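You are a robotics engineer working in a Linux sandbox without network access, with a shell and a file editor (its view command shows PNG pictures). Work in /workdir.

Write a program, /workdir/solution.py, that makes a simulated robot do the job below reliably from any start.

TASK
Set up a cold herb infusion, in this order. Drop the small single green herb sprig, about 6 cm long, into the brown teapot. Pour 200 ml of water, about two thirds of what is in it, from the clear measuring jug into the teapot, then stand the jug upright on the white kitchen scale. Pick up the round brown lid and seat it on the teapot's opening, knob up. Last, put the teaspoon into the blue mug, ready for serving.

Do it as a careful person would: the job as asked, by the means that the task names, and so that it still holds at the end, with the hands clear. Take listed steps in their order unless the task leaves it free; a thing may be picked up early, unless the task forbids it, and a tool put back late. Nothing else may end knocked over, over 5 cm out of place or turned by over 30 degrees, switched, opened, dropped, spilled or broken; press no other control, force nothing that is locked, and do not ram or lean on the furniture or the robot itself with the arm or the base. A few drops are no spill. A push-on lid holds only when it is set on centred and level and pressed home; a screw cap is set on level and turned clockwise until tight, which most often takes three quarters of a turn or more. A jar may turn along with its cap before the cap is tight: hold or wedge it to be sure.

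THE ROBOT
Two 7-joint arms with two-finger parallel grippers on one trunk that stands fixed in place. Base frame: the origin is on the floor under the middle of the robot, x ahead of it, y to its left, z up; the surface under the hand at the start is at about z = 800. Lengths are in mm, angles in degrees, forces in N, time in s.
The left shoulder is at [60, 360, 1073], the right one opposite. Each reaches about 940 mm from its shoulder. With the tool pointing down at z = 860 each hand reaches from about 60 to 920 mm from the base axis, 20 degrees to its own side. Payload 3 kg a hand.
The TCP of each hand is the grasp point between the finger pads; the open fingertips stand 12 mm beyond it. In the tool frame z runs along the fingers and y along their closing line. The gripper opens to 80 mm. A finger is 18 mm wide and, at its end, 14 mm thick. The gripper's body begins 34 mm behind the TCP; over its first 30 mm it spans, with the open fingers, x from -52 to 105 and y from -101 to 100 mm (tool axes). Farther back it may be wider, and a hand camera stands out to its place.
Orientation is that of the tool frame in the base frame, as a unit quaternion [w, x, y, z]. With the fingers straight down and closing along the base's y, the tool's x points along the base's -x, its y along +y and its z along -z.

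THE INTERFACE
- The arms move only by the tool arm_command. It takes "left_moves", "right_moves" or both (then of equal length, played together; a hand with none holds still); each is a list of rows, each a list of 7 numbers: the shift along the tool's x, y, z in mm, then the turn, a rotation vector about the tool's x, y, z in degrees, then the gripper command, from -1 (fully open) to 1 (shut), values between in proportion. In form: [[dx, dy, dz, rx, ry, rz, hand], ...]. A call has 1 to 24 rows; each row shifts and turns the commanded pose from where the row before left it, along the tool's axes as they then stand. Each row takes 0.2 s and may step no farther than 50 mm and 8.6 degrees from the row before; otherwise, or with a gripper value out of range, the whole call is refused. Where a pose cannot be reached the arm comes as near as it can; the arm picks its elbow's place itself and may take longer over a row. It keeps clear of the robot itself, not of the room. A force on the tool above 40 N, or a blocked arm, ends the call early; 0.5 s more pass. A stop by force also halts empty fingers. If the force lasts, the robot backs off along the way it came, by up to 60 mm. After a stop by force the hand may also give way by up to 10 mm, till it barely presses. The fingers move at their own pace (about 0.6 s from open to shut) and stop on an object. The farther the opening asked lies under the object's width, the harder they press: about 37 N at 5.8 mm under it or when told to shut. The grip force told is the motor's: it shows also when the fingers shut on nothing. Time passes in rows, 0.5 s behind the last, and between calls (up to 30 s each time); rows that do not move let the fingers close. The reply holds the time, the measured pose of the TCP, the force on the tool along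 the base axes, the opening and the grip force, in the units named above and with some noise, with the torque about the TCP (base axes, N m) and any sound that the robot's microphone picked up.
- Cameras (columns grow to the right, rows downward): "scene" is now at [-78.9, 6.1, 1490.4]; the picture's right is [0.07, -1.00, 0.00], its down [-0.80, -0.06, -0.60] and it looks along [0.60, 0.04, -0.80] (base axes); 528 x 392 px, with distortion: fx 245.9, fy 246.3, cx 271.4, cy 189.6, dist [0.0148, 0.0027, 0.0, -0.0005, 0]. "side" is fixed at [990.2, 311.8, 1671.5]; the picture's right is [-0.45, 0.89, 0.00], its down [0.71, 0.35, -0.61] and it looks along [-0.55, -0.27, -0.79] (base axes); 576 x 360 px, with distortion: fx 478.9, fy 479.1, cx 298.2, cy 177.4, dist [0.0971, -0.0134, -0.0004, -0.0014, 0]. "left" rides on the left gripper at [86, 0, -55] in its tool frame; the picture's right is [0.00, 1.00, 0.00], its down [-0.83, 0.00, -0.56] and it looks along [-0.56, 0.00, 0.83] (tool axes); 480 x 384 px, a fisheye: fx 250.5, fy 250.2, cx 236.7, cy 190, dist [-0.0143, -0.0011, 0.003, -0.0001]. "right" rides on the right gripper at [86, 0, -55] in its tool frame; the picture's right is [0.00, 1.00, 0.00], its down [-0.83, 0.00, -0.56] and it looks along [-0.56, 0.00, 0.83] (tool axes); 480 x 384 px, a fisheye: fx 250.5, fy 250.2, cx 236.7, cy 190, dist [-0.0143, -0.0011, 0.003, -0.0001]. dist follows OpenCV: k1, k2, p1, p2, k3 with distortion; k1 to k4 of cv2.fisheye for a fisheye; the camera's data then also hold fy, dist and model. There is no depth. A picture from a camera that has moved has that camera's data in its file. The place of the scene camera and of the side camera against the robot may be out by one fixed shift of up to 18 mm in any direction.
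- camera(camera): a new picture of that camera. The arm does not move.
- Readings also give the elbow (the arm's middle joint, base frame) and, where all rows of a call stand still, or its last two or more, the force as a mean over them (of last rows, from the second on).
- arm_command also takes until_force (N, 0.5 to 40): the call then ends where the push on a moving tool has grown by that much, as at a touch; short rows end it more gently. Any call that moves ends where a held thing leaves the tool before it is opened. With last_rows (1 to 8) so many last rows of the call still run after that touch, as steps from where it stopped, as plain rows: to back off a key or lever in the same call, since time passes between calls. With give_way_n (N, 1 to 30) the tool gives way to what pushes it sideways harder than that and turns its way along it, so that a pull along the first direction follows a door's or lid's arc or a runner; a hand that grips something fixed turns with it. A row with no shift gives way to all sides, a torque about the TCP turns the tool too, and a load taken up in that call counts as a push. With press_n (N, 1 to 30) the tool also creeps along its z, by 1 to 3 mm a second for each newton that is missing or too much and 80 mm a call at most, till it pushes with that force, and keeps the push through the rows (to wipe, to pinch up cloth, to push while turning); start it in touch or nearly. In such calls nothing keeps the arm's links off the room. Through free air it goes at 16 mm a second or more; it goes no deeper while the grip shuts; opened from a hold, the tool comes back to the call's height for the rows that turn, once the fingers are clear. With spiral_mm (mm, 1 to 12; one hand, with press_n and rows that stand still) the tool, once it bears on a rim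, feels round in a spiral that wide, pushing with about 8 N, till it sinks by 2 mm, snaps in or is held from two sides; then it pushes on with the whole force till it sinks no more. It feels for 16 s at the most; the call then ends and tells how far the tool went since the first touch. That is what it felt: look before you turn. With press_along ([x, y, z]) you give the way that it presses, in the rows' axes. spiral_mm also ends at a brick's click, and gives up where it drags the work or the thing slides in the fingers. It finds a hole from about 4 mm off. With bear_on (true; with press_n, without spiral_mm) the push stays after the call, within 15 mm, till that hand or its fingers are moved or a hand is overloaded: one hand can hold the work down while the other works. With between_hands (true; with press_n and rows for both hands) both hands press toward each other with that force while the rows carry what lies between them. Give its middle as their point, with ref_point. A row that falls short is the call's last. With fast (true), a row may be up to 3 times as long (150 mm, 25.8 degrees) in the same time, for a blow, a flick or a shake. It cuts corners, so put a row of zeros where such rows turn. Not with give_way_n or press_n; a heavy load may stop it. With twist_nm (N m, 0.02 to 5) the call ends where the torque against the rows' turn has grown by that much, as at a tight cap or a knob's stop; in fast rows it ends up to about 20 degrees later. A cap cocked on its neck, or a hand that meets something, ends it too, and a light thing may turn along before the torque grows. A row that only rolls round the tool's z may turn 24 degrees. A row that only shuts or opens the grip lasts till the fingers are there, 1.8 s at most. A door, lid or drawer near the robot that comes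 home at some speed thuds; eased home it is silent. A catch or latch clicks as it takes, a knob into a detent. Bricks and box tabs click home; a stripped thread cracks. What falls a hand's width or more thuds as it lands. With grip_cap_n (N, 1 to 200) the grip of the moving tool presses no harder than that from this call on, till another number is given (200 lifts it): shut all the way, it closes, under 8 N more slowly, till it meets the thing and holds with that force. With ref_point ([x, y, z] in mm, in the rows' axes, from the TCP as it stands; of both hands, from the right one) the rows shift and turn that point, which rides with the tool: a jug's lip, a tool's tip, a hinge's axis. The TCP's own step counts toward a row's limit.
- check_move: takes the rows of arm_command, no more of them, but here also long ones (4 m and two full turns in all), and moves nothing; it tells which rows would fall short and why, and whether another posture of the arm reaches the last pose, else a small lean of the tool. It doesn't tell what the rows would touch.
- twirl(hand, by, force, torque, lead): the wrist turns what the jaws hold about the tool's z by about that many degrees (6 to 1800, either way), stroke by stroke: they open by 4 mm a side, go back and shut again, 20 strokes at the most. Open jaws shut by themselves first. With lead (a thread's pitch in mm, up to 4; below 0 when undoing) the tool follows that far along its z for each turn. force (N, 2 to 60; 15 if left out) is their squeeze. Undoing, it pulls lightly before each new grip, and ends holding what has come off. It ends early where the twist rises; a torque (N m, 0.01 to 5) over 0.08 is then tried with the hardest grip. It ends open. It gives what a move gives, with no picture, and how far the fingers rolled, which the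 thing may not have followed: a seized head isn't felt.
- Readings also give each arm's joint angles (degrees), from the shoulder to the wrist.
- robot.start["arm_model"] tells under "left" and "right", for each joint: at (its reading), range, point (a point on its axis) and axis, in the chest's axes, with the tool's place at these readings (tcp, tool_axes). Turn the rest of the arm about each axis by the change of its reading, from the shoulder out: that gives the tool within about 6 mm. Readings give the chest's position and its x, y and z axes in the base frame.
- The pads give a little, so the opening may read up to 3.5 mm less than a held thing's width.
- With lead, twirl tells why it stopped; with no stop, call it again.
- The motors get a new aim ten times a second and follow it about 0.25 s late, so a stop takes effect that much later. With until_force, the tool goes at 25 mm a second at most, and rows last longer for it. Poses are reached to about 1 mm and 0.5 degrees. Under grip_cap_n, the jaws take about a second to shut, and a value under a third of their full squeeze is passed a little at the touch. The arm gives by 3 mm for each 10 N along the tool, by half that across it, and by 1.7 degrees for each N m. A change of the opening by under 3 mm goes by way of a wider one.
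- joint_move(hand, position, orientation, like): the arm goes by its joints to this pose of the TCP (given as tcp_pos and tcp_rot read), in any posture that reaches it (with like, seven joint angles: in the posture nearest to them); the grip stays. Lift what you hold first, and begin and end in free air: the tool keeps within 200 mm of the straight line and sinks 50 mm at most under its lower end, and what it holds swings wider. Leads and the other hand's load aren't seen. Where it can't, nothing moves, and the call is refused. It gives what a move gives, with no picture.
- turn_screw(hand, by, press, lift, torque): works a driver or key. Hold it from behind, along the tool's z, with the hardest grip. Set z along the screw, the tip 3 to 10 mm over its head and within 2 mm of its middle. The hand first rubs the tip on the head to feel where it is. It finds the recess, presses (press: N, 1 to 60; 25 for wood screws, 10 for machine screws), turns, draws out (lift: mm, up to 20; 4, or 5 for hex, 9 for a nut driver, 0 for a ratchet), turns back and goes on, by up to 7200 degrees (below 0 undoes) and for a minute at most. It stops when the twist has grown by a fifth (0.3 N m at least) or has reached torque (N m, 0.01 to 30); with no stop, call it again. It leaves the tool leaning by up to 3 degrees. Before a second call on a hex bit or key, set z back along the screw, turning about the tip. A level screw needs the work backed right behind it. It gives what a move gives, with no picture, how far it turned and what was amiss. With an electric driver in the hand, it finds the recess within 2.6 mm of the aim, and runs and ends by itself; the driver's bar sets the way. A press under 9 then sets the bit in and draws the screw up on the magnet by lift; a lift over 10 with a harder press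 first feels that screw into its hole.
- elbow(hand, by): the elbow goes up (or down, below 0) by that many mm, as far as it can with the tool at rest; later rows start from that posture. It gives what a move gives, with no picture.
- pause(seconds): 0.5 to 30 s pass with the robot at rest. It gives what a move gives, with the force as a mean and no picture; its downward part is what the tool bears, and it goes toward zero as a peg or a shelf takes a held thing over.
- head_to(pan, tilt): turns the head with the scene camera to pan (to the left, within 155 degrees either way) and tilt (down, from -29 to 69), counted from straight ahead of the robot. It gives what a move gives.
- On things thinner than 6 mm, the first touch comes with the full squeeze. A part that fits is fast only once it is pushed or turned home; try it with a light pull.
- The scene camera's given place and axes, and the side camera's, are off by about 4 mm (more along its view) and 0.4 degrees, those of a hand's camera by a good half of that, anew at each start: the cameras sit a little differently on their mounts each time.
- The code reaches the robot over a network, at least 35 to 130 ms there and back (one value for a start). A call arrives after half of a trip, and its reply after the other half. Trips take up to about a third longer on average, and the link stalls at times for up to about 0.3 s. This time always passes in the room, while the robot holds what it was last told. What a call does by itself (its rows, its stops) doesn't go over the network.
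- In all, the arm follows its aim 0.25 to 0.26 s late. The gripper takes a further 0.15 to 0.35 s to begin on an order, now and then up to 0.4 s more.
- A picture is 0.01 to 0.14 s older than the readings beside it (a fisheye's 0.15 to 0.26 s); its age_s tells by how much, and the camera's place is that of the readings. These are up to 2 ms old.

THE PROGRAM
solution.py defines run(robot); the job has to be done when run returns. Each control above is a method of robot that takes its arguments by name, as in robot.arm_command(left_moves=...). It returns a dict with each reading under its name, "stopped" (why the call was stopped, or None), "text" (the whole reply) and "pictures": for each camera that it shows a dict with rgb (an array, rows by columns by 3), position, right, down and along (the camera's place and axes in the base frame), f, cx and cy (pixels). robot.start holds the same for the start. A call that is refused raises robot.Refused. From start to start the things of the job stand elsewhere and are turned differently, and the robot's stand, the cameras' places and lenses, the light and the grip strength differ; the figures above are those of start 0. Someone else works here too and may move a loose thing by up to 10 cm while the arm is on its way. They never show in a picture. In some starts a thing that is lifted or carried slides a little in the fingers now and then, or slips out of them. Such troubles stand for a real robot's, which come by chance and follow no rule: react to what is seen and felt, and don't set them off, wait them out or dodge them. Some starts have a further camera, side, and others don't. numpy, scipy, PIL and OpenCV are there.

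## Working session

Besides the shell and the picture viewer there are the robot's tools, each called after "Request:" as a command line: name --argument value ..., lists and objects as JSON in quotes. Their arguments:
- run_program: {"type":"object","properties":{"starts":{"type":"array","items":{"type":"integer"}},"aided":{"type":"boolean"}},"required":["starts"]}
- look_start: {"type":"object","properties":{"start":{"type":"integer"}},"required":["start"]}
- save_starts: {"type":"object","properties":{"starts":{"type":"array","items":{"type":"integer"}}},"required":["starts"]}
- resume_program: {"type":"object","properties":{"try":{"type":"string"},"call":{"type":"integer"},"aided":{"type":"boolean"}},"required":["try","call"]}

Start 0 reads:
time: 0.0
left_tcp_pos: [575.5, 269.5, 1162.9]
left_tcp_rot: [0.0, 0.0, 1.0, 0.0]
left_wrist_force: [-1.0, 0.3, 0.6]
left_torque: [0.0, 0.0, -0.01]
left_grip_width: 80.2
left_grip_force: 0.0
left_joint angles: [5.9, -7.0, 3.9, 113.0, 0.5, 74.0, 9.6]
left_elbow: [102.5, 347.9, 1397.8]
right_tcp_pos: [605.8, -229.4, 1154.2]
right_tcp_rot: [0.0, 0.0, 1.0, 0.0]
right_wrist_force: [0.4, -0.5, 1.2]
right_torque: [0.0, -0.01, -0.04]
right_grip_width: 80.3
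right_grip_force: 0.0
right_joint angles: [8.3, -0.2, 5.1, 106.4, 0.0, 73.8, 13.5]
right_elbow: [141.3, -342.3, 1388.3]
chest position: [0.0, -0.1, 1073.0]
chest axes: [[1.0, -0.0002, 0.0], [0.0002, 1.0, 0.0], [0.0, 0.0, 1.0]]
head pan, tilt: [4.1, 53.3]
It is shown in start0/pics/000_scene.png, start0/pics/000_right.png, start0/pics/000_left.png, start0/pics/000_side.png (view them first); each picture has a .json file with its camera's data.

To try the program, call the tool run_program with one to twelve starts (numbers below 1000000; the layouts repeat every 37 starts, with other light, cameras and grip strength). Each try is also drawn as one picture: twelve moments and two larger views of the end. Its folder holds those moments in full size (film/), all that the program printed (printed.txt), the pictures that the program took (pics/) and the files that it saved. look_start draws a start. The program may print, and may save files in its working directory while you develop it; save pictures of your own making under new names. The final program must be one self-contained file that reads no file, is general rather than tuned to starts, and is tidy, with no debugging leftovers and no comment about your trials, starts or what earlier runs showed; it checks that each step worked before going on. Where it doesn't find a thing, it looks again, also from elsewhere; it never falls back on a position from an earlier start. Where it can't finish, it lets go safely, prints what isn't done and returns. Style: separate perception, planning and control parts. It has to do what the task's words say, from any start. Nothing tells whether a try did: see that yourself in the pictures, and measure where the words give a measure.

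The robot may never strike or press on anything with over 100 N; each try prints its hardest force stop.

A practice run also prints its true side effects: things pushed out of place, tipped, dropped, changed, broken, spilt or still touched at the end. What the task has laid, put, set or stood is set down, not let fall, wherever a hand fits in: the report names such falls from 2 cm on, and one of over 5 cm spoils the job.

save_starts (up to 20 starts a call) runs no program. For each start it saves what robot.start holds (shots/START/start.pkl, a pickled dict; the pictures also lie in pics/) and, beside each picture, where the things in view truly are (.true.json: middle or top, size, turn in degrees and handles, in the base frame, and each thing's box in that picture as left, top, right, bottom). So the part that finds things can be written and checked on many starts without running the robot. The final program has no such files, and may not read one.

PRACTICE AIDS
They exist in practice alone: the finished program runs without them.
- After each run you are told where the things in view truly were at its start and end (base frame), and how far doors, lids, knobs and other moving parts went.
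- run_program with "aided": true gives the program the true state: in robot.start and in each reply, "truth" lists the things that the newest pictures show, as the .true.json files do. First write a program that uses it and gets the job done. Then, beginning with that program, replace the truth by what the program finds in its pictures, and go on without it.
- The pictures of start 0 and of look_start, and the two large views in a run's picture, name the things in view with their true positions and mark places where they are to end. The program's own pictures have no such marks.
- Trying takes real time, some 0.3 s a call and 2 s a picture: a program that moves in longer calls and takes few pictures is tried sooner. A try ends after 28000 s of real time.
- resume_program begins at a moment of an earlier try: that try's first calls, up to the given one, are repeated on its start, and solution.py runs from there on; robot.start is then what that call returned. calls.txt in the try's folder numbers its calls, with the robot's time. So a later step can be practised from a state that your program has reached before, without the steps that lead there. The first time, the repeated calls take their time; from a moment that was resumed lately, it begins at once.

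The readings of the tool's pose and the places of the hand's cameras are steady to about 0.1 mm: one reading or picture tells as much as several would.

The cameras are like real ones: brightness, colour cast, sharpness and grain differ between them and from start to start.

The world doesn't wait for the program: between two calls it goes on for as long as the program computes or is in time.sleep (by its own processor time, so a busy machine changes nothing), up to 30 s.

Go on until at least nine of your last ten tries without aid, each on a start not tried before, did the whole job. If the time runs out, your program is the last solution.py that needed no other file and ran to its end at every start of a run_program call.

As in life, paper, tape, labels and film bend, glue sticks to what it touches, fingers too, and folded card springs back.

```bash
cd /workdir && ls -laR . | head -50 && cat start0/pics/*.json && nproc && free -g && python3 -c "import numpy, scipy, cv2, PIL; print(numpy.__version__, scipy.__version__, cv2.__version__, PIL.__version__)"; python3 --version; pip list 2>/dev/null
```

```text
.:
total 16
drwxr-xr-x  4 agent agent 4096 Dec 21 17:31 .
drwxr-xr-x 22 root  root  4096 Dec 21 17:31 ..
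drwxr-xr-x  2 agent agent 4096 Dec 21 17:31 pics
drwxr-xr-x  3 agent agent 4096 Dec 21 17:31 start0

./pics:
total 8
drwxr-xr-x 2 agent agent 4096 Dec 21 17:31 .
drwxr-xr-x 4 agent agent 4096 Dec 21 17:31 ..

./start0:
total 12
drwxr-xr-x 3 agent agent 4096 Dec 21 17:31 .
drwxr-xr-x 4 agent agent 4096 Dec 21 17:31 ..
drwxr-xr-x 2 agent agent 4096 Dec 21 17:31 pics

./start0/pics:
total 1224
drwxr-xr-x 2 agent agent   4096 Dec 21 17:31 .
drwxr-xr-x 3 agent agent   4096 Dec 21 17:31 ..
-rw-r--r-- 1 agent agent    270 Jan  1  1970 000_left.json
-rw-r--r-- 1 agent agent 282786 Jan  1  1970 000_left.png
-rw-r--r-- 1 agent agent    270 Jan  1  1970 000_right.json
-rw-r--r-- 1 agent agent 289628 Jan  1  1970 000_right.png
-rw-r--r-- 1 agent agent    269 Jan  1  1970 000_scene.json
-rw-r--r-- 1 agent agent 311497 Jan  1  1970 000_scene.png
-rw-r--r-- 1 agent agent    275 Jan  1  1970 000_side.json
-rw-r--r-- 1 agent agent 334748 Jan  1  1970 000_side.png
{"position": [489.8, 270.4, 1217.0], "right": [0.0012, 1.0, -0.0002], "down": [0.827, -0.0009, 0.5623], "along": [0.5623, -0.0009, -0.827], "f": 250.5, "cx": 236.7, "cy": 190.0, "fy": 250.2, "dist": [-0.0143, -0.0011, 0.003, -0.0001], "model": "fisheye", "age_s": 0.219}{"position": [519.7, -229.2, 1208.3], "right": [0.0009, 1.0, -0.0], "down": [0.8268, -0.0008, 0.5624], "along": [0.5624, -0.0006, -0.8268], "f": 250.5, "cx": 236.7, "cy": 190.0, "fy": 250.2, "dist": [-0.0143, -0.0011, 0.003, -0.0001], "model": "fisheye", "age_s": 0.213}{"position": [-78.9, 6.1, 1490.4], "right": [0.0721, -0.9974, 0.0], "down": [-0.7995, -0.0578, -0.5978], "along": [0.5963, 0.0431, -0.8016], "f": 245.9, "cx": 271.4, "cy": 189.6, "fy": 246.3, "dist": [0.0148, 0.0027, 0.0, -0.0005, 0], "model": "radial", "age_s": 0.106}{"position": [990.2, 311.8, 1671.5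], "right": [-0.4468, 0.8946, 0.0], "down": [0.7077, 0.3534, -0.6118], "along": [-0.5473, -0.2734, -0.791], "f": 478.9, "cx": 298.2, "cy": 177.4, "fy": 479.1, "dist": [0.0971, -0.0134, -0.0004, -0.0014, 0], "model": "radial", "age_s": 0.103}2
               total        used        free      shared  buff/cache   available
Mem:               3           0           3           0           0           3
Swap:              0           0           0
2.3.5 1.16.1 4.12.0 12.3.0
Python 3.13.15
```

View /workdir/start0/pics/000_scene.png

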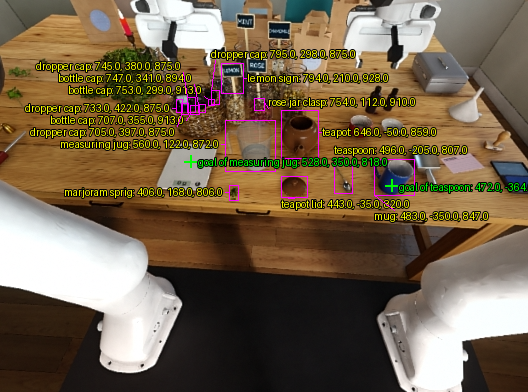

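View /workdir/start0/pics/000_right.png

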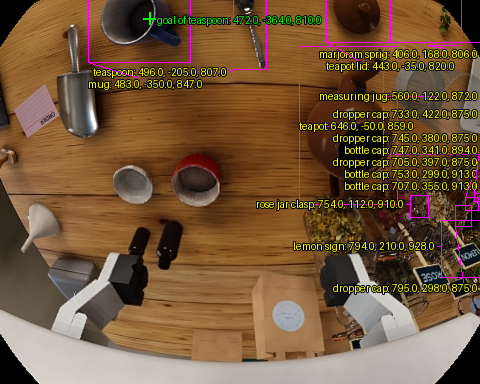

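View /workdir/start0/pics/000_left.png

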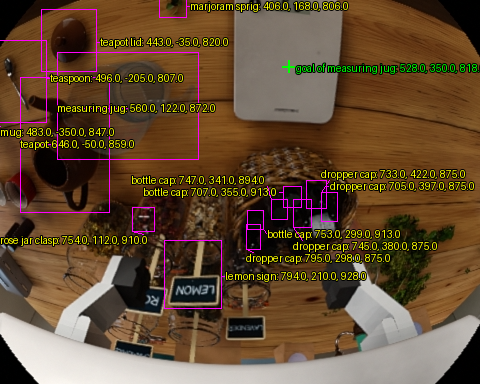

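View /workdir/start0/pics/000_side.png

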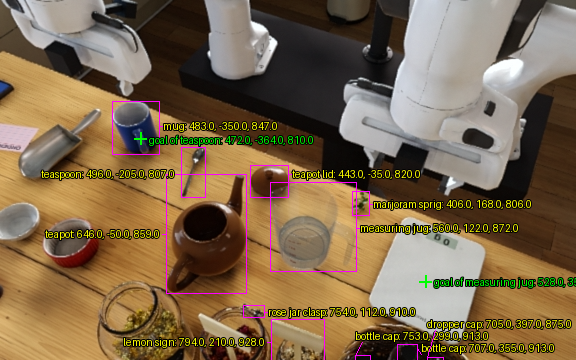

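Request:
save_starts --starts '[0,1,2,3,4,5,6,7,8,9,10,11,12,13,14,15,16,17,18,19]'

```text
shots/0: start.pkl, pics/000_scene.true.json, pics/000_right.true.json, pics/000_left.true.json, pics/000_side.true.json
shots/1: start.pkl, pics/000_scene.true.json, pics/000_right.true.json, pics/000_left.true.json, pics/000_side.true.json
shots/2: start.pkl, pics/000_scene.true.json, pics/000_right.true.json, pics/000_left.true.json, pics/000_side.true.json
shots/3: start.pkl, pics/000_scene.true.json, pics/000_right.true.json, pics/000_left.true.json, pics/000_side.true.json
shots/4: start.pkl, pics/000_scene.true.json, pics/000_right.true.json, pics/000_left.true.json, pics/000_side.true.json
shots/5: start.pkl, pics/000_scene.true.json, pics/000_right.true.json, pics/000_left.true.json, pics/000_side.true.json
shots/6: start.pkl, pics/000_scene.true.json, pics/000_right.true.json, pics/000_left.true.json, pics/000_side.true.json
shots/7: start.pkl, pics/000_scene.true.json, pics/000_right.true.json, pics/000_left.true.json, pics/000_side.true.json
shots/8: start.pkl, pics/000_scene.true.json, pics/000_right.true.json, pics/000_left.true.json, pics/000_side.true.json
shots/9: start.pkl, pics/000_scene.true.json, pics/000_right.true.json, pics/000_left.true.json, pics/000_side.true.json
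shots/10: start.pkl, pics/000_scene.true.json, pics/000_right.true.json, pics/000_left.true.json, pics/000_side.true.json
shots/11: start.pkl, pics/000_scene.true.json, pics/000_right.true.json, pics/000_left.true.json, pics/000_side.true.json
shots/12: start.pkl, pics/000_scene.true.json, pics/000_right.true.json, pics/000_left.true.json, pics/000_side.true.json
shots/13: start.pkl, pics/000_scene.true.json, pics/000_right.true.json, pics/000_left.true.json, pics/000_side.true.json
shots/14: start.pkl, pics/000_scene.true.json, pics/000_right.true.json, pics/000_left.true.json, pics/000_side.true.json
shots/15: start.pkl, pics/000_scene.true.json, pics/000_right.true.json, pics/000_left.true.json, pics/000_side.true.json
shots/16: start.pkl, pics/000_scene.true.json, pics/000_right.true.json, pics/000_left.true.json, pics/000_side.true.json
shots/17: start.pkl, pics/000_scene.true.json, pics/000_right.true.json, pics/000_left.true.json, pics/000_side.true.json
shots/18: start.pkl, pics/000_scene.true.json, pics/000_right.true.json, pics/000_left.true.json, pics/000_side.true.json
shots/19: start.pkl, pics/000_scene.true.json, pics/000_right.true.json, pics/000_left.true.json, pics/000_side.true.json
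```

```bash
cd /workdir && ls shots/0 shots/0/pics && cat shots/0/pics/000_scene.true.json; echo; cat shots/0/pics/000_side.true.json; echo; python3 -c "
import pickle
s=pickle.load(open('shots/0/start.pkl','rb'))
for k,v in s.items():
    if k=='pictures':
        for c,p in v.items():
            print(c,{kk:(vv if kk!='rgb' else vv.shape) for kk,vv in p.items()})
    else: print(k,repr(v))
"
```

```text
shots/0:
pics
start.pkl

shots/0/pics:
000_left.json
000_left.png
000_left.true.json
000_right.json
000_right.png
000_right.true.json
000_scene.json
000_scene.png
000_scene.true.json
000_side.json
000_side.png
000_side.true.json
{"time_s": 0.0, "things": [{"name": "marjoram sprig", "centre": [406.0, 168.0, 806.0], "size": [61.0, 29.0, 11.0], "yaw": -180.0, "tilt": 3, "foot_top_z": [798.0, 813.0], "box": [229, 185, 238, 200]}, {"name": "teapot", "centre": [646.0, -50.0, 859.0], "size": [253.0, 140.0, 119.0], "yaw": 0.0, "tilt": 0, "foot_top_z": [800.0, 919.0], "handles": [[767.0, -50.0, 868.0]], "box": [281, 110, 318, 158]}, {"name": "measuring jug", "centre": [560.0, 122.0, 872.0], "size": [173.0, 120.0, 145.0], "yaw": 87.0, "tilt": 0, "foot_top_z": [800.0, 945.0], "handles": [[564.0, 203.0, 880.0]], "box": [225, 120, 275, 171]}, {"name": "kitchen scale pan", "top": [528.0, 350.0, 818.0], "size": [146.0, 140.0], "yaw": -90.0}, {"name": "teapot lid", "centre": [443.0, -35.0, 820.0], "size": [86.0, 86.0, 40.0], "yaw": -173.0, "tilt": 0, "foot_top_z": [800.0, 840.0], "handles": [[443.0, -35.0, 836.0]], "box": [281, 176, 307, 197]}, {"name": "teaspoon", "centre": [496.0, -205.0, 807.0], "size": [140.0, 29.0, 14.0], "yaw": -164.0, "tilt": 0, "foot_top_z": [800.0, 814.0], "handles": [[515.0, -200.0, 807.0]], "box": [334, 164, 352, 193]}, {"name": "mug", "centre": [483.0, -350.0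, 847.0], "size": [116.0, 78.0, 95.0], "yaw": 51.0, "tilt": 0, "foot_top_z": [800.0, 895.0], "handles": [[517.0, -309.0, 855.0]], "box": [374, 159, 414, 195]}, {"name": "bottle cap", "centre": [707.0, 355.0, 913.0], "size": [24.0, 24.0, 18.0], "yaw": 3.0, "tilt": 0, "foot_top_z": [904.0, 922.0], "box": [190, 105, 199, 114]}, {"name": "lemon sign", "centre": [794.0, 210.0, 928.0], "size": [73.0, 22.0, 242.0], "yaw": -84.0, "tilt": 0, "foot_top_z": [806.0, 1049.0], "box": [221, 63, 243, 93]}, {"name": "bottle cap", "centre": [753.0, 299.0, 913.0], "size": [24.0, 24.0, 18.0], "yaw": 162.0, "tilt": 0, "foot_top_z": [904.0, 922.0], "box": [208, 99, 214, 105]}, {"name": "dropper cap", "centre": [705.0, 397.0, 875.0], "size": [24.0, 24.0, 125.0], "yaw": -117.0, "tilt": 0, "foot_top_z": [813.0, 937.0], "box": [181, 103, 188, 114]}, {"name": "bottle cap", "centre": [747.0, 341.0, 894.0], "size": [24.0, 24.0, 18.0], "yaw": 108.0, "tilt": 0, "foot_top_z": [885.0, 903.0], "box": [198, 104, 205, 112]}, {"name": "dropper cap", "centre": [745.0, 380.0, 875.0], "size": [24.0, 24.0, 125.0], "yaw": 73.0, "tilt": 0, "foot_top_z": [813.0, 937.0], "box": [187, 97, 195, 112]}, {"name": "dropper cap", "centre": [733.0, 422.0, 875.0], "size": [24.0, 24.0, 125.0], "yaw": -134.0, "tilt": 0, "foot_top_z": [813.0, 937.0], "box": [176, 99, 182, 112]}, {"name": "dropper cap", "centre": [795.0, 298.0, 875.0], "size": [24.0, 24.0, 125.0], "yaw": 160.0, "tilt": 0, "foot_top_z": [813.0, 937.0], "box": [211, 90, 219, 104]}, {"name": "rose jar clasp", "centre": [754.0, 112.0, 910.0], "handles": [[746.0, 111.0, 894.0]], "moves": "turns", "axis": [-0.05, 1.0, 0.0], "pivot": [760.0, 112.0, 935.0], "now": 9.0, "shut_open": [184.0, 9.0], "box": [254, 98, 264, 110]}]}
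{"time_s": 0.0, "things": [{"name": "marjoram sprig", "centre": [406.0, 168.0, 806.0], "size": [61.0, 29.0, 11.0], "yaw": -180.0, "tilt": 3, "foot_top_z": [798.0, 813.0], "box": [352, 191, 369, 215]}, {"name": "teapot", "centre": [646.0, -50.0, 859.0], "size": [253.0, 140.0, 119.0], "yaw": 0.0, "tilt": 0, "foot_top_z": [800.0, 919.0], "handles": [[767.0, -50.0, 868.0]], "box": [166, 174, 246, 293]}, {"name": "measuring jug", "centre": [560.0, 122.0, 872.0], "size": [173.0, 120.0, 145.0], "yaw": 87.0, "tilt": 0, "foot_top_z": [800.0, 945.0], "handles": [[564.0, 203.0, 880.0]], "box": [270, 182, 356, 271]}, {"name": "kitchen scale pan", "top": [528.0, 350.0, 818.0], "size": [146.0, 140.0], "yaw": -90.0}, {"name": "teapot lid", "centre": [443.0, -35.0, 820.0], "size": [86.0, 86.0, 40.0], "yaw": -173.0, "tilt": 0, "foot_top_z": [800.0, 840.0], "handles": [[443.0, -35.0, 836.0]], "box": [250, 165, 288, 197]}, {"name": "teaspoon", "centre": [496.0, -205.0, 807.0], "size": [140.0, 29.0, 14.0], "yaw": -164.0, "tilt": 0, "foot_top_z": [800.0, 814.0], "handles": [[515.0, -200.0, 807.0]], "box": [181, 147, 205, 197]}, {"name": "mug", "centre": [483.0, -350.0, 847.0], "size": [116.0, 78.0, 95.0], "yaw": 51.0, "tilt": 0, "foot_top_z": [800.0, 895.0], "handles": [[517.0, -309.0, 855.0]], "box": [112, 101, 159, 154]}, {"name": "bottle cap", "centre": [707.0, 355.0, 913.0], "size": [24.0, 24.0, 18.0], "yaw": 3.0, "tilt": 0, "foot_top_z": [904.0, 922.0], "box": [397, 344, 417, 362]}, {"name": "lemon sign", "centre": [794.0, 210.0, 928.0], "size": [73.0, 22.0, 242.0], "yaw": -84.0, "tilt": 0, "foot_top_z": [806.0, 1049.0], "box": [271, 319, 324, 361]}, {"name": "bottle cap", "centre": [753.0, 299.0, 913.0], "size": [24.0, 24.0, 18.0], "yaw": 162.0, "tilt": 0, "foot_top_z": [904.0, 922.0],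 "box": [355, 355, 370, 361]}, {"name": "dropper cap", "centre": [705.0, 397.0, 875.0], "size": [24.0, 24.0, 125.0], "yaw": -117.0, "tilt": 0, "foot_top_z": [813.0, 937.0], "box": [427, 357, 443, 362]}, {"name": "bottle cap", "centre": [747.0, 341.0, 894.0], "size": [24.0, 24.0, 18.0], "yaw": 108.0, "tilt": 0, "foot_top_z": [885.0, 903.0]}, {"name": "dropper cap", "centre": [745.0, 380.0, 875.0], "size": [24.0, 24.0, 125.0], "yaw": 73.0, "tilt": 0, "foot_top_z": [813.0, 937.0]}, {"name": "dropper cap", "centre": [733.0, 422.0, 875.0], "size": [24.0, 24.0, 125.0], "yaw": -134.0, "tilt": 0, "foot_top_z": [813.0, 937.0]}, {"name": "dropper cap", "centre": [795.0, 298.0, 875.0], "size": [24.0, 24.0, 125.0], "yaw": 160.0, "tilt": 0, "foot_top_z": [813.0, 937.0]}, {"name": "rose jar clasp", "centre": [754.0, 112.0, 910.0], "handles": [[746.0, 111.0, 894.0]], "moves": "turns", "axis": [-0.05, 1.0, 0.0], "pivot": [760.0, 112.0, 935.0], "now": 9.0, "shut_open": [184.0, 9.0], "box": [243, 305, 264, 317]}]}
stopped None
text 'time: 0.0\nleft_tcp_pos: [575.5, 269.5, 1162.9]\nleft_tcp_rot: [0.0, 0.0, 1.0, 0.0]\nleft_wrist_force: [-1.0, 0.3, 0.6]\nleft_torque: [0.0, 0.0, -0.01]\nleft_grip_width: 80.2\nleft_grip_force: 0.0\nleft_joint angles: [5.9, -7.0, 3.9, 113.0, 0.5, 74.0, 9.6]\nleft_elbow: [102.5, 347.9, 1397.8]\nright_tcp_pos: [605.8, -229.4, 1154.2]\nright_tcp_rot: [0.0, 0.0, 1.0, 0.0]\nright_wrist_force: [0.4, -0.5, 1.2]\nright_torque: [0.0, -0.01, -0.04]\nright_grip_width: 80.3\nright_grip_force: 0.0\nright_joint angles: [8.3, -0.2, 5.1, 106.4, 0.0, 73.8, 13.5]\nright_elbow: [141.3, -342.3, 1388.3]\nchest position: [0.0, -0.1, 1073.0]\nchest axes: [[1.0, -0.0002, 0.0], [0.0002, 1.0, 0.0], [0.0, 0.0, 1.0]]\nhead pan, tilt: [4.1, 53.3]'
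time 0.0
left_tcp_pos [575.5, 269.5, 1162.9]
left_tcp_rot [0.0, 0.0, 1.0, 0.0]
left_wrist_force [-1.0, 0.3, 0.6]
left_torque [0.0, 0.0, -0.01]
left_grip_width 80.2
left_grip_force 0.0
left_joint angles [5.9, -7.0, 3.9, 113.0, 0.5, 74.0, 9.6]
left_elbow [102.5, 347.9, 1397.8]
right_tcp_pos [605.8, -229.4, 1154.2]
right_tcp_rot [0.0, 0.0, 1.0, 0.0]
right_wrist_force [0.4, -0.5, 1.2]
right_torque [0.0, -0.01, -0.04]
right_grip_width 80.3
right_grip_force 0.0
right_joint angles [8.3, -0.2, 5.1, 106.4, 0.0, 73.8, 13.5]
right_elbow [141.3, -342.3, 1388.3]
chest position [0.0, -0.1, 1073.0]
chest axes [[1.0, -0.0002, 0.0], [0.0002, 1.0, 0.0], [0.0, 0.0, 1.0]]
head pan, tilt [4.1, 53.3]
scene {'position': array([ -78.9,    6.1, 1490.4]), 'right': array([ 0.0721, -0.9974,  0.    ]), 'down': array([-0.7995, -0.0578, -0.5978]), 'along': array([ 0.5963,  0.0431, -0.8016]), 'f': 245.9, 'cx': 271.4, 'cy': 189.6, 'fy': 246.3, 'dist': array([ 0.0148,  0.0027,  0.    , -0.0005,  0.    ]), 'model': 'radial', 'age_s': 0.106, 'rgb': (392, 528, 3)}
right {'position': array([ 519.7, -229.2, 1208.3]), 'right': array([ 9.e-04,  1.e+00, -0.e+00]), 'down': array([ 8.268e-01, -8.000e-04,  5.624e-01]), 'along': array([ 5.624e-01, -6.000e-04, -8.268e-01]), 'f': 250.5, 'cx': 236.7, 'cy': 190.0, 'fy': 250.2, 'dist': array([-0.0143, -0.0011,  0.003 , -0.0001]), 'model': 'fisheye', 'age_s': 0.213, 'rgb': (384, 480, 3)}
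left {'position': array([ 489.8,  270.4, 1217. ]), 'right': array([ 1.2e-03,  1.0e+00, -2.0e-04]), 'down': array([ 0.827 , -0.0009,  0.5623]), 'along': array([ 0.5623, -0.0009, -0.827 ]), 'f': 250.5, 'cx': 236.7, 'cy': 190.0, 'fy': 250.2, 'dist': array([-0.0143, -0.0011,  0.003 , -0.0001]), 'model': 'fisheye', 'age_s': 0.219, 'rgb': (384, 480, 3)}
side {'position': array([ 990.2,  311.8, 1671.5]), 'right': array([-0.4468,  0.8946,  0.    ]), 'down': array([ 0.7077,  0.3534, -0.6118]), 'along': array([-0.5473, -0.2734, -0.791 ]), 'f': 478.9, 'cx': 298.2, 'cy': 177.4, 'fy': 479.1, 'dist': array([ 0.0971, -0.0134, -0.0004, -0.0014,  0.    ]), 'model': 'radial', 'age_s': 0.103, 'rgb': (360, 576, 3)}
arm_model {'left': {'at': [5.87, -6.97, 3.86, 113.0, 0.48, 73.97, 9.56], 'range': [[-164.0, 164.0], [-99.0, 99.0], [-164.0, 164.0], [6.0, 174.0], [-164.0, 164.0], [-33.0, 179.0], [-209.0, 119.0]], 'point': [[60.0, 360.0, 0.0], [60.0, 360.0, 0.0], [21.8, 363.9, 313.7], [102.6, 350.0, 323.7], [488.8, 284.2, 296.8], [488.8, 284.2, 296.8], [575.6, 269.6, 189.8]], 'axis': [[0.0, 0.0, -1.0], [0.1023, 0.9948, 0.0], [0.1207, -0.0124, -0.9926], [0.1685, 0.9857, 0.0082], [-0.9477, 0.1597, 0.2763], [0.1662, 0.9861, 0.0], [0.0001, -0.0001, 1.0]], 'slides': [False, False, False, False, False, False, False], 'tcp': [575.6, 269.6, 89.8], 'tool_axes': [[-1.0, 0.0002, 0.0001], [0.0002, 1.0, 0.0001], [-0.0001, 0.0001, -1.0]]}, 'right': {'at': [8.32, -0.18, 5.14, 106.42, 0.01, 73.76, 13.47], 'range': [[-164.0, 164.0], [-99.0, 99.0], [-164.0, 164.0], [6.0, 174.0], [-164.0, 164.0], [-33.0, 179.0], [-209.0, 119.0]], 'point': [[60.0, -360.0, 0.0], [60.0, -360.0, 0.0], [59.0, -360.1, 316.0], [139.3, -340.9, 316.3], [520.3, -249.7, 288.0], [520.3, -249.7, 288.0], [605.8, -229.3, 181.0]], 'axis': [[0.0, 0.0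, 1.0], [-0.1447, 0.9895, 0.0], [-0.003, -0.0004, 1.0], [-0.2328, 0.9725, -0.0003], [0.9337, 0.2235, -0.2797], [-0.2328, 0.9725, 0.0], [0.0, 0.0, -1.0]], 'slides': [False, False, False, False, False, False, False], 'tcp': [605.8, -229.3, 81.0], 'tool_axes': [[-1.0, 0.0001, 0.0], [0.0001, 1.0, 0.0], [0.0, 0.0, -1.0]]}}
```

Request:
save_starts --starts '[20,21,22,23,24,25,26,27,28,29,30,31,32,33,34,35,36]'

```text
shots/20: start.pkl, pics/000_scene.true.json, pics/000_right.true.json, pics/000_left.true.json, pics/000_side.true.json
shots/21: start.pkl, pics/000_scene.true.json, pics/000_right.true.json, pics/000_left.true.json, pics/000_side.true.json
shots/22: start.pkl, pics/000_scene.true.json, pics/000_right.true.json, pics/000_left.true.json, pics/000_side.true.json
shots/23: start.pkl, pics/000_scene.true.json, pics/000_right.true.json, pics/000_left.true.json, pics/000_side.true.json
shots/24: start.pkl, pics/000_scene.true.json, pics/000_right.true.json, pics/000_left.true.json, pics/000_side.true.json
shots/25: start.pkl, pics/000_scene.true.json, pics/000_right.true.json, pics/000_left.true.json, pics/000_side.true.json
shots/26: start.pkl, pics/000_scene.true.json, pics/000_right.true.json, pics/000_left.true.json, pics/000_side.true.json
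shots/27: start.pkl, pics/000_scene.true.json, pics/000_right.true.json, pics/000_left.true.json, pics/000_side.true.json
shots/28: start.pkl, pics/000_scene.true.json, pics/000_right.true.json, pics/000_left.true.json, pics/000_side.true.json
shots/29: start.pkl, pics/000_scene.true.json, pics/000_right.true.json, pics/000_left.true.json, pics/000_side.true.json
shots/30: start.pkl, pics/000_scene.true.json, pics/000_right.true.json, pics/000_left.true.json, pics/000_side.true.json
shots/31: start.pkl, pics/000_scene.true.json, pics/000_right.true.json, pics/000_left.true.json, pics/000_side.true.json
shots/32: start.pkl, pics/000_scene.true.json, pics/000_right.true.json, pics/000_left.true.json, pics/000_side.true.json
shots/33: start.pkl, pics/000_scene.true.json, pics/000_right.true.json, pics/000_left.true.json, pics/000_side.true.json
shots/34: start.pkl, pics/000_scene.true.json, pics/000_right.true.json, pics/000_left.true.json, pics/000_side.true.json
shots/35: start.pkl, pics/000_scene.true.json, pics/000_right.true.json, pics/000_left.true.json, pics/000_side.true.json
shots/36: start.pkl, pics/000_scene.true.json, pics/000_right.true.json, pics/000_left.true.json, pics/000_side.true.json
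```

```bash
cd /workdir && mkdir -p dev && cat > dev/common.py <<'EOF'
import json, pickle, glob, os, numpy as np
def truth(s):
    out={}
    for f in sorted(glob.glob(f'/workdir/shots/{s}/pics/*.true.json')):
        for t in json.load(open(f))['things']:
            out.setdefault(t['name'],t)
    return out
def start(s):
    return pickle.load(open(f'/workdir/shots/{s}/start.pkl','rb'))
EOF
cd dev && python3 -c "
from common import *
for s in range(37):
    t=truth(s); st=start(s)
    print(s, list(st['pictures']), st['left_tcp_pos'], st['right_tcp_pos'], st['head pan, tilt'], st['chest position'], st['pictures']['scene']['position'], st['pictures']['scene']['f'])
    for n in t:
        if n in ('bottle cap','dropper cap','lemon sign','rose jar clasp'): continue
        x=t[n]; print('   ',n,x.get('centre',x.get('top')),x.get('size'),x.get('yaw'),x.get('handles'))
" | head -150
```

```text
0 ['scene', 'right', 'left', 'side'] [575.5, 269.5, 1162.9] [605.8, -229.4, 1154.2] [4.1, 53.3] [0.0, -0.1, 1073.0] [ -78.9    6.1 1490.4] 245.9
    marjoram sprig [406.0, 168.0, 806.0] [61.0, 29.0, 11.0] -180.0 None
    teapot [646.0, -50.0, 859.0] [253.0, 140.0, 119.0] 0.0 [[767.0, -50.0, 868.0]]
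    measuring jug [560.0, 122.0, 872.0] [173.0, 120.0, 145.0] 87.0 [[564.0, 203.0, 880.0]]
    kitchen scale pan [528.0, 350.0, 818.0] [146.0, 140.0] -90.0 None
    teapot lid [443.0, -35.0, 820.0] [86.0, 86.0, 40.0] -173.0 [[443.0, -35.0, 836.0]]
    teaspoon [496.0, -205.0, 807.0] [140.0, 29.0, 14.0] -164.0 [[515.0, -200.0, 807.0]]
    mug [483.0, -350.0, 847.0] [116.0, 78.0, 95.0] 51.0 [[517.0, -309.0, 855.0]]
1 ['scene', 'right', 'left', 'side'] [603.1, 227.2, 1150.0] [614.6, -273.8, 1207.6] [5.9, 42.7] [0.1, -0.1, 1073.0] [ -67.3   10.  1507.2] 220.1
    marjoram sprig [450.0, 165.0, 806.0] [61.0, 29.0, 11.0] 50.0 None
    teapot [646.0, 0.0, 859.0] [253.0, 140.0, 119.0] 0.0 [[767.0, 0.0, 868.0]]
    measuring jug [625.0, 169.0, 872.0] [173.0, 120.0, 145.0] 180.0 [[545.0, 169.0, 880.0]]
    kitchen scale pan [528.0, 400.0, 818.0] [146.0, 140.0] -90.0 None
    teapot lid [414.0, -7.0, 820.0] [86.0, 86.0, 40.0] 2.0 [[414.0, -7.0, 836.0]]
    teaspoon [434.0, -205.0, 807.0] [140.0, 29.0, 14.0] -84.0 [[432.0, -186.0, 807.0]]
    mug [538.0, -278.0, 847.0] [116.0, 78.0, 95.0] 53.0 [[570.0, -235.0, 855.0]]
    rose sign [833.0, 173.0, 929.0] [74.0, 22.0, 244.0] -90.0 None
    lemon jar [791.0, 265.0, 876.0] [76.0, 74.0, 152.0] -90.0 None
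2 ['scene', 'right', 'left', 'side'] [593.8, 250.3, 1203.4] [546.8, -163.7, 1149.1] [0.6, 47.9] [0.2, 0.0, 1072.8] [-7.2200e+01  1.0000e+00  1.4987e+03] 257.6
    marjoram sprig [404.0, 48.0, 806.0] [61.0, 29.0, 11.0] 59.0 None
    teapot [646.0, 0.0, 859.0] [253.0, 140.0, 119.0] 0.0 [[767.0, 0.0, 868.0]]
    measuring jug [632.0, 197.0, 872.0] [173.0, 120.0, 145.0] -97.0 [[623.0, 118.0, 880.0]]
    kitchen scale pan [528.0, 400.0, 818.0] [146.0, 140.0] -90.0 None
    teapot lid [427.0, -80.0, 820.0] [86.0, 86.0, 40.0] -135.0 [[427.0, -80.0, 836.0]]
    teaspoon [436.0, -291.0, 807.0] [140.0, 29.0, 14.0] 174.0 [[455.0, -293.0, 807.0]]
    mug [566.0, -172.0, 847.0] [116.0, 78.0, 95.0] -179.0 [[512.0, -173.0, 855.0]]
    rose sign [833.0, 172.0, 929.0] [74.0, 22.0, 244.0] -90.0 None
3 ['scene', 'right', 'left', 'side'] [460.9, 245.0, 1193.9] [615.0, -206.0, 1248.2] [13.9, 39.6] [-0.0, 0.0, 1073.1] [ -66.8   24.1 1512.7] 217.8
    marjoram sprig [468.0, 238.0, 806.0] [61.0, 29.0, 11.0] -51.0 None
    teapot [696.0, 0.0, 859.0] [253.0, 140.0, 119.0] 0.0 [[817.0, 0.0, 868.0]]
    measuring jug [663.0, 209.0, 872.0] [173.0, 120.0, 145.0] -8.0 [[742.0, 198.0, 880.0]]
    kitchen scale pan [578.0, 400.0, 818.0] [146.0, 140.0] -90.0 None
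    teapot lid [495.0, -33.0, 820.0] [86.0, 86.0, 40.0] -179.0 [[495.0, -33.0, 836.0]]
    teaspoon [660.0, -194.0, 807.0] [140.0, 29.0, 14.0] -115.0 [[668.0, -176.0, 807.0]]
    mug [523.0, -233.0, 847.0] [116.0, 78.0, 95.0] 119.0 [[498.0, -186.0, 855.0]]
    kitchen scale tare button [474.0, 345.0, 819.0] None None [[474.0, 345.0, 821.0]]
    kitchen scale [560.0, 400.0, 809.0] [170.0, 220.0, 18.0] -90.0 None
4 ['scene', 'right', 'left', 'side'] [594.7, 247.9, 1239.5] [517.0, -201.1, 1199.8] [5.3, 39.0] [-0.0, 0.1, 1073.0] [ -63.9    9.3 1513.6] 240.9
    marjoram sprig [451.0, 88.0, 806.0] [61.0, 29.0, 11.0] 53.0 None
    teapot [646.0, -50.0, 859.0] [253.0, 140.0, 119.0] 0.0 [[767.0, -50.0, 868.0]]
    measuring jug [633.0, 141.0, 872.0] [173.0, 120.0, 145.0] 67.0 [[664.0, 215.0, 880.0]]
    kitchen scale pan [528.0, 350.0, 818.0] [146.0, 140.0] -90.0 None
    teapot lid [432.0, -60.0, 820.0] [86.0, 86.0, 40.0] 33.0 [[432.0, -60.0, 836.0]]
    teaspoon [419.0, -220.0, 807.0] [140.0, 29.0, 14.0] 73.0 [[413.0, -239.0, 807.0]]
    mug [628.0, -293.0, 847.0] [116.0, 78.0, 95.0] -46.0 [[666.0, -331.0, 855.0]]
    rose sign [833.0, 122.0, 929.0] [74.0, 22.0, 244.0] -90.0 None
5 ['scene', 'right', 'left', 'side'] [528.3, 375.4, 1193.8] [602.5, -114.1, 1254.8] [10.8, 36.3] [-0.0, 0.0, 1073.1] [ -63.    19.3 1518.3] 212.6
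    marjoram sprig [467.0, 302.0, 806.0] [61.0, 29.0, 11.0] 115.0 None
    teapot [696.0, 50.0, 859.0] [253.0, 140.0, 119.0] 0.0 [[817.0, 50.0, 868.0]]
    measuring jug [652.0, 247.0, 872.0] [173.0, 120.0, 145.0] 98.0 [[640.0, 327.0, 880.0]]
    kitchen scale pan [578.0, 450.0, 818.0] [146.0, 140.0] -90.0 None
    teapot lid [503.0, 57.0, 820.0] [86.0, 86.0, 40.0] 94.0 [[503.0, 57.0, 836.0]]
    teaspoon [617.0, -112.0, 807.0] [140.0, 29.0, 14.0] -31.0 [[600.0, -102.0, 807.0]]
    mug [546.0, -258.0, 847.0] [116.0, 78.0, 95.0] 107.0 [[530.0, -207.0, 855.0]]
    kitchen scale tare button [474.0, 395.0, 819.0] None None [[474.0, 395.0, 821.0]]
    kitchen scale [560.0, 450.0, 809.0] [170.0, 220.0, 18.0] -90.0 None
6 ['scene', 'right', 'left', 'side'] [545.1, 275.4, 1199.7] [508.6, -128.0, 1256.0] [7.2, 46.5] [0.0, -0.1, 1072.8] [ -71.5   11.7 1500.9] 277.4
    marjoram sprig [417.0, 204.0, 806.0] [61.0, 29.0, 11.0] 88.0 None
    teapot [646.0, 50.0, 859.0] [253.0, 140.0, 119.0] 0.0 [[767.0, 50.0, 868.0]]
    measuring jug [560.0, 245.0, 872.0] [173.0, 120.0, 145.0] -90.0 [[560.0, 165.0, 880.0]]
    kitchen scale pan [528.0, 450.0, 818.0] [146.0, 140.0] -90.0 None
    teapot lid [410.0, 60.0, 820.0] [86.0, 86.0, 40.0] 113.0 [[410.0, 60.0, 836.0]]
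    teaspoon [609.0, -123.0, 807.0] [140.0, 29.0, 14.0] -116.0 [[617.0, -106.0, 807.0]]
    mug [464.0, -166.0, 847.0] [116.0, 78.0, 95.0] 34.0 [[509.0, -137.0, 855.0]]
    rose sign [833.0, 222.0, 929.0] [74.0, 22.0, 244.0] -90.0 None
7 ['scene', 'right', 'left', 'side'] [486.3, 218.9, 1151.5] [620.6, -217.7, 1207.5] [11.3, 37.8] [-0.1, -0.0, 1073.0] [ -64.3   19.9 1515.9] 219.2
    marjoram sprig [460.0, 48.0, 806.0] [61.0, 29.0, 11.0] -27.0 None
    teapot [696.0, 0.0, 859.0] [253.0, 140.0, 119.0] 0.0 [[817.0, 0.0, 868.0]]
    measuring jug [610.0, 195.0, 872.0] [173.0, 120.0, 145.0] -90.0 [[610.0, 115.0, 880.0]]
    kitchen scale pan [578.0, 400.0, 818.0] [146.0, 140.0] -90.0 None
    teapot lid [468.0, -69.0, 820.0] [86.0, 86.0, 40.0] -157.0 [[468.0, -69.0, 836.0]]
    teaspoon [550.0, -170.0, 807.0] [140.0, 29.0, 14.0] 0.0 [[531.0, -170.0, 807.0]]
    mug [594.0, -277.0, 847.0] [116.0, 78.0, 95.0] -166.0 [[542.0, -291.0, 855.0]]
    kitchen scale tare button [474.0, 345.0, 819.0] None None [[474.0, 345.0, 821.0]]
    kitchen scale [560.0, 400.0, 809.0] [170.0, 220.0, 18.0] -90.0 None
    ramekin [810.0, -250.0, 823.0] [90.0, 88.0, 46.0] -90.0 None
8 ['scene', 'right', 'left', 'side'] [578.6, 191.7, 1159.8] [565.7, -307.8, 1186.0] [-1.9, 50.4] [0.1, 0.1, 1073.0] [ -75.2   -3.  1494.7] 254.8
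    marjoram sprig [481.0, 94.0, 806.0] [61.0, 29.0, 11.0] 171.0 None
    teapot [696.0, -50.0, 859.0] [253.0, 140.0, 119.0] 0.0 [[817.0, -50.0, 868.0]]
    measuring jug [648.0, 169.0, 872.0] [173.0, 120.0, 145.0] -1.0 [[728.0, 168.0, 880.0]]
    kitchen scale pan [578.0, 350.0, 818.0] [146.0, 140.0] -90.0 None
    teapot lid [492.0, -52.0, 820.0] [86.0, 86.0, 40.0] -68.0 [[492.0, -52.0, 836.0]]
    teaspoon [519.0, -235.0, 807.0] [140.0, 29.0, 14.0] 60.0 [[509.0, -252.0, 807.0]]
    mug [619.0, -384.0, 847.0] [116.0, 78.0, 95.0] 91.0 [[617.0, -331.0, 855.0]]
    rose sign [883.0, 123.0, 929.0] [74.0, 22.0, 244.0] -90.0 None
    kitchen scale tare button [474.0, 295.0, 819.0] None None [[474.0, 295.0, 821.0]]
    kitchen scale [560.0, 350.0, 809.0] [170.0, 220.0, 18.0] -90.0 None
9 ['scene', 'right', 'left', 'side'] [591.2, 197.3, 1235.1] [527.7, -251.6, 1195.7] [2.3, 51.5] [-0.0, 0.2, 1073.0] [ -76.5    3.6 1493. ] 214.0
    marjoram sprig [382.0, -16.0, 806.0] [61.0, 29.0, 11.0] -111.0 None
    teapot [596.0, -50.0, 859.0] [253.0, 140.0, 119.0] 0.0 [[717.0, -50.0, 868.0]]
    measuring jug [457.0, 181.0, 872.0] [173.0, 120.0, 145.0] 173.0 [[377.0, 190.0, 880.0]]
    kitchen scale pan [478.0, 350.0, 818.0] [146.0, 140.0] -90.0 None
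    teapot lid [413.0, -127.0, 820.0] [86.0, 86.0, 40.0] 2.0 [[413.0, -127.0, 836.0]]
    teaspoon [493.0, -425.0, 807.0] [140.0, 29.0, 14.0] -177.0 [[512.0, -424.0, 807.0]]
    mug [387.0, -319.0, 847.0] [116.0, 78.0, 95.0] 143.0 [[343.0, -288.0, 855.0]]
    rose sign [783.0, 122.0, 929.0] [74.0, 22.0, 244.0] -90.0 None
    lavender jar clasp [803.0, 285.0, 911.0] None None [[796.0, 284.0, 895.0]]
10 ['scene', 'right', 'left', 'side'] [563.3, 248.3, 1226.3] [577.2, -281.1, 1246.4] [15.5, 55.1] [0.1, -0.0, 1073.1] [ -84.1   22.2 1487.7] 252.7
    marjoram sprig [408.0, -92.0, 806.0] [61.0, 29.0, 11.0] 32.0 None
    teapot [646.0, 0.0, 859.0] [253.0, 140.0, 119.0] 0.0 [[767.0, 0.0, 868.0]]
    measuring jug [615.0, 155.0, 872.0] [173.0, 120.0, 145.0] -173.0 [[536.0, 145.0, 880.0]]
    kitchen scale pan [528.0, 400.0, 818.0] [146.0, 140.0] -90.0 None
    teapot lid [414.0, 45.0, 820.0] [86.0, 86.0, 40.0] -55.0 [[414.0, 45.0, 836.0]]
    teaspoon [407.0, -238.0, 807.0] [140.0, 29.0, 14.0] 59.0 [[397.0, -255.0, 807.0]]
    mug [606.0, -157.0, 847.0] [116.0, 78.0, 95.0] 176.0 [[553.0, -153.0, 855.0]]
    rose sign [833.0, 173.0, 929.0] [74.0, 22.0, 244.0] -90.0 None
11 ['scene', 'right', 'left', 'side'] [609.0, 338.9, 1209.6] [608.0, -187.1, 1178.0] [-1.9, 44.2] [-0.1, -0.0, 1073.1] [ -68.3   -3.2 1504.8] 217.8
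    marjoram sprig [407.0, 145.0, 806.0] [61.0, 29.0, 11.0] -109.0 None
    teapot [593.0, -42.0, 859.0] [253.0, 140.0, 119.0] -17.0 [[708.0, -77.0, 868.0]]
    measuring jug [564.0, 191.0, 872.0] [173.0, 120.0, 145.0] 170.0 [[485.0, 206.0, 880.0]]
    kitchen scale pan [478.0, 400.0, 818.0] [146.0, 140.0] -90.0 None
    teapot lid [357.0, 46.0, 820.0] [86.0, 86.0, 40.0] 9.0 [[357.0, 46.0, 836.0]]
    teaspoon [399.0, -242.0, 807.0] [140.0, 29.0, 14.0] -16.0 [[380.0, -237.0, 807.0]]
    mug [582.0, -308.0, 847.0] [116.0, 78.0, 95.0] -78.0 [[593.0, -360.0, 855.0]]
    bottle stopper [815.0, 558.0, 1065.0] None None [[815.0, 558.0, 1068.0]]
    wire lever [799.0, 545.0, 1017.0] None None [[792.0, 540.0, 1017.0]]
12 ['scene', 'right', 'left', 'side'] [490.2, 234.4, 1179.9] [570.7, -190.3, 1202.8] [13.6, 53.9] [-0.0, -0.0, 1072.9] [ -81.8   19.9 1489.4] 206.2
    marjoram sprig [478.0, 75.0, 806.0] [61.0, 29.0, 11.0] 38.0 None
    teapot [696.0, 0.0, 859.0] [253.0, 140.0, 119.0] 0.0 [[817.0, 0.0, 868.0]]
    measuring jug [526.0, 207.0, 872.0] [173.0, 120.0, 145.0] -166.0 [[448.0, 187.0, 880.0]]
    kitchen scale pan [578.0, 400.0, 818.0] [146.0, 140.0] -90.0 None
    teapot lid [485.0, -34.0, 820.0] [86.0, 86.0, 40.0] -22.0 [[485.0, -34.0, 836.0]]
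    teaspoon [498.0, -263.0, 807.0] [140.0, 29.0, 14.0] 31.0 [[481.0, -273.0, 807.0]]
    mug [676.0, -264.0, 847.0] [116.0, 78.0, 95.0] 54.0 [[708.0, -220.0, 855.0]]
    kitchen scale tare button [474.0, 345.0, 819.0] None None [[474.0, 345.0, 821.0]]
    kitchen scale [560.0, 400.0, 809.0] [170.0, 220.0, 18.0] -90.0 None
13 ['scene', 'right', 'left', 'side'] [600.3, 313.8, 1230.0] [538.3, -168.5, 1195.8] [2.1, 50.7] [0.1, 0.1, 1072.9] [ -75.5    3.3 1494.3] 274.9
    marjoram sprig [433.0, 55.0, 806.0] [61.0, 29.0, 11.0] -18.0 None
    teapot [646.0, 0.0, 859.0] [253.0, 140.0, 119.0] 0.0 [[767.0, 0.0, 868.0]]
    measuring jug [560.0, 195.0, 872.0] [173.0, 120.0, 145.0] -90.0 [[560.0, 115.0, 880.0]]
    kitchen scale pan [528.0, 400.0, 818.0] [146.0, 140.0] -90.0 None
    teapot lid [414.0, -50.0, 820.0] [86.0, 86.0, 40.0] 72.0 [[414.0, -50.0, 836.0]]
    teaspoon [462.0, -224.0, 807.0] [140.0, 29.0, 14.0] -77.0 [[457.0, -205.0, 807.0]]
    mug [624.0, -261.0, 847.0] [116.0, 78.0, 95.0] -165.0 [[572.0, -274.0, 855.0]]
    rose sign [833.0, 172.0, 929.0] [74.0, 22.0, 244.0] -90.0 None
14 ['scene', 'right', 'left', 'side'] [615.9, 240.1, 1184.5] [592.0, -297.9, 1240.9] [-6.9, 49.0] [-0.0, -0.0, 1073.0] [ -74.1  -10.8 1496.9] 215.1
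    marjoram sprig [387.0, 104.0, 806.0] [61.0, 29.0, 11.0] -89.0 None
    teapot [646.0, 0.0, 859.0] [253.0, 140.0, 119.0] 0.0 [[767.0, 0.0, 868.0]]
    measuring jug [624.0, 157.0, 872.0] [173.0, 120.0, 145.0] 180.0 [[544.0, 158.0, 880.0]]
    kitchen scale pan [528.0, 400.0, 818.0] [146.0, 140.0] -90.0 None
    teapot lid [420.0, -57.0, 820.0] [86.0, 86.0, 40.0] 64.0 [[420.0, -57.0, 836.0]]
    teaspoon [565.0, -144.0, 807.0] [140.0, 29.0, 14.0] -139.0 [[580.0, -131.0, 807.0]]
    mug [530.0, -309.0, 847.0] [116.0, 78.0, 95.0] 5.0 [[583.0, -304.0, 855.0]]
    rose sign [833.0, 172.0, 929.0] [74.0, 22.0, 244.0] -90.0 None
    lemon jar [791.0, 265.0, 876.0] [76.0, 74.0, 152.0] -90.0 None
15 ['scene', 'right', 'left', 'side'] [489.2, 190.3, 1244.0] [591.7, -356.5, 1169.1] [8.2, 39.7] [-0.2, 0.0, 1073.0] [ -65.    14.3 1512.5] 216.4
    marjoram sprig [411.0, 72.0, 806.0] [61.0, 29.0, 11.0] 137.0 None
    teapot [646.0, -50.0, 859.0] [253.0, 140.0, 119.0] 0.0 [[767.0, -50.0, 868.0]]
    measuring jug [598.0, 131.0, 872.0] [173.0, 120.0, 145.0] 167.0 [[519.0, 149.0, 880.0]]
    kitchen scale pan [528.0, 350.0, 818.0] [146.0, 140.0] -90.0 NoneTraceback (most recent call last):
  File "<string>", line 8, in <module>
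    x=t[n]; print('   ',n,x.get('centre',x.get('top')),x.get('size'),x.get('yaw'),x.get('handles'))
            ~~~~~^^^^^^^^^^^^^^^^^^^^^^^^^^^^^^^^^^^^^^^^^^^^^^^^^^^^^^^^^^^^^^^^^^^^^^^^^^^^^^^^^^
BrokenPipeError: [Errno 32] Broken pipe
```

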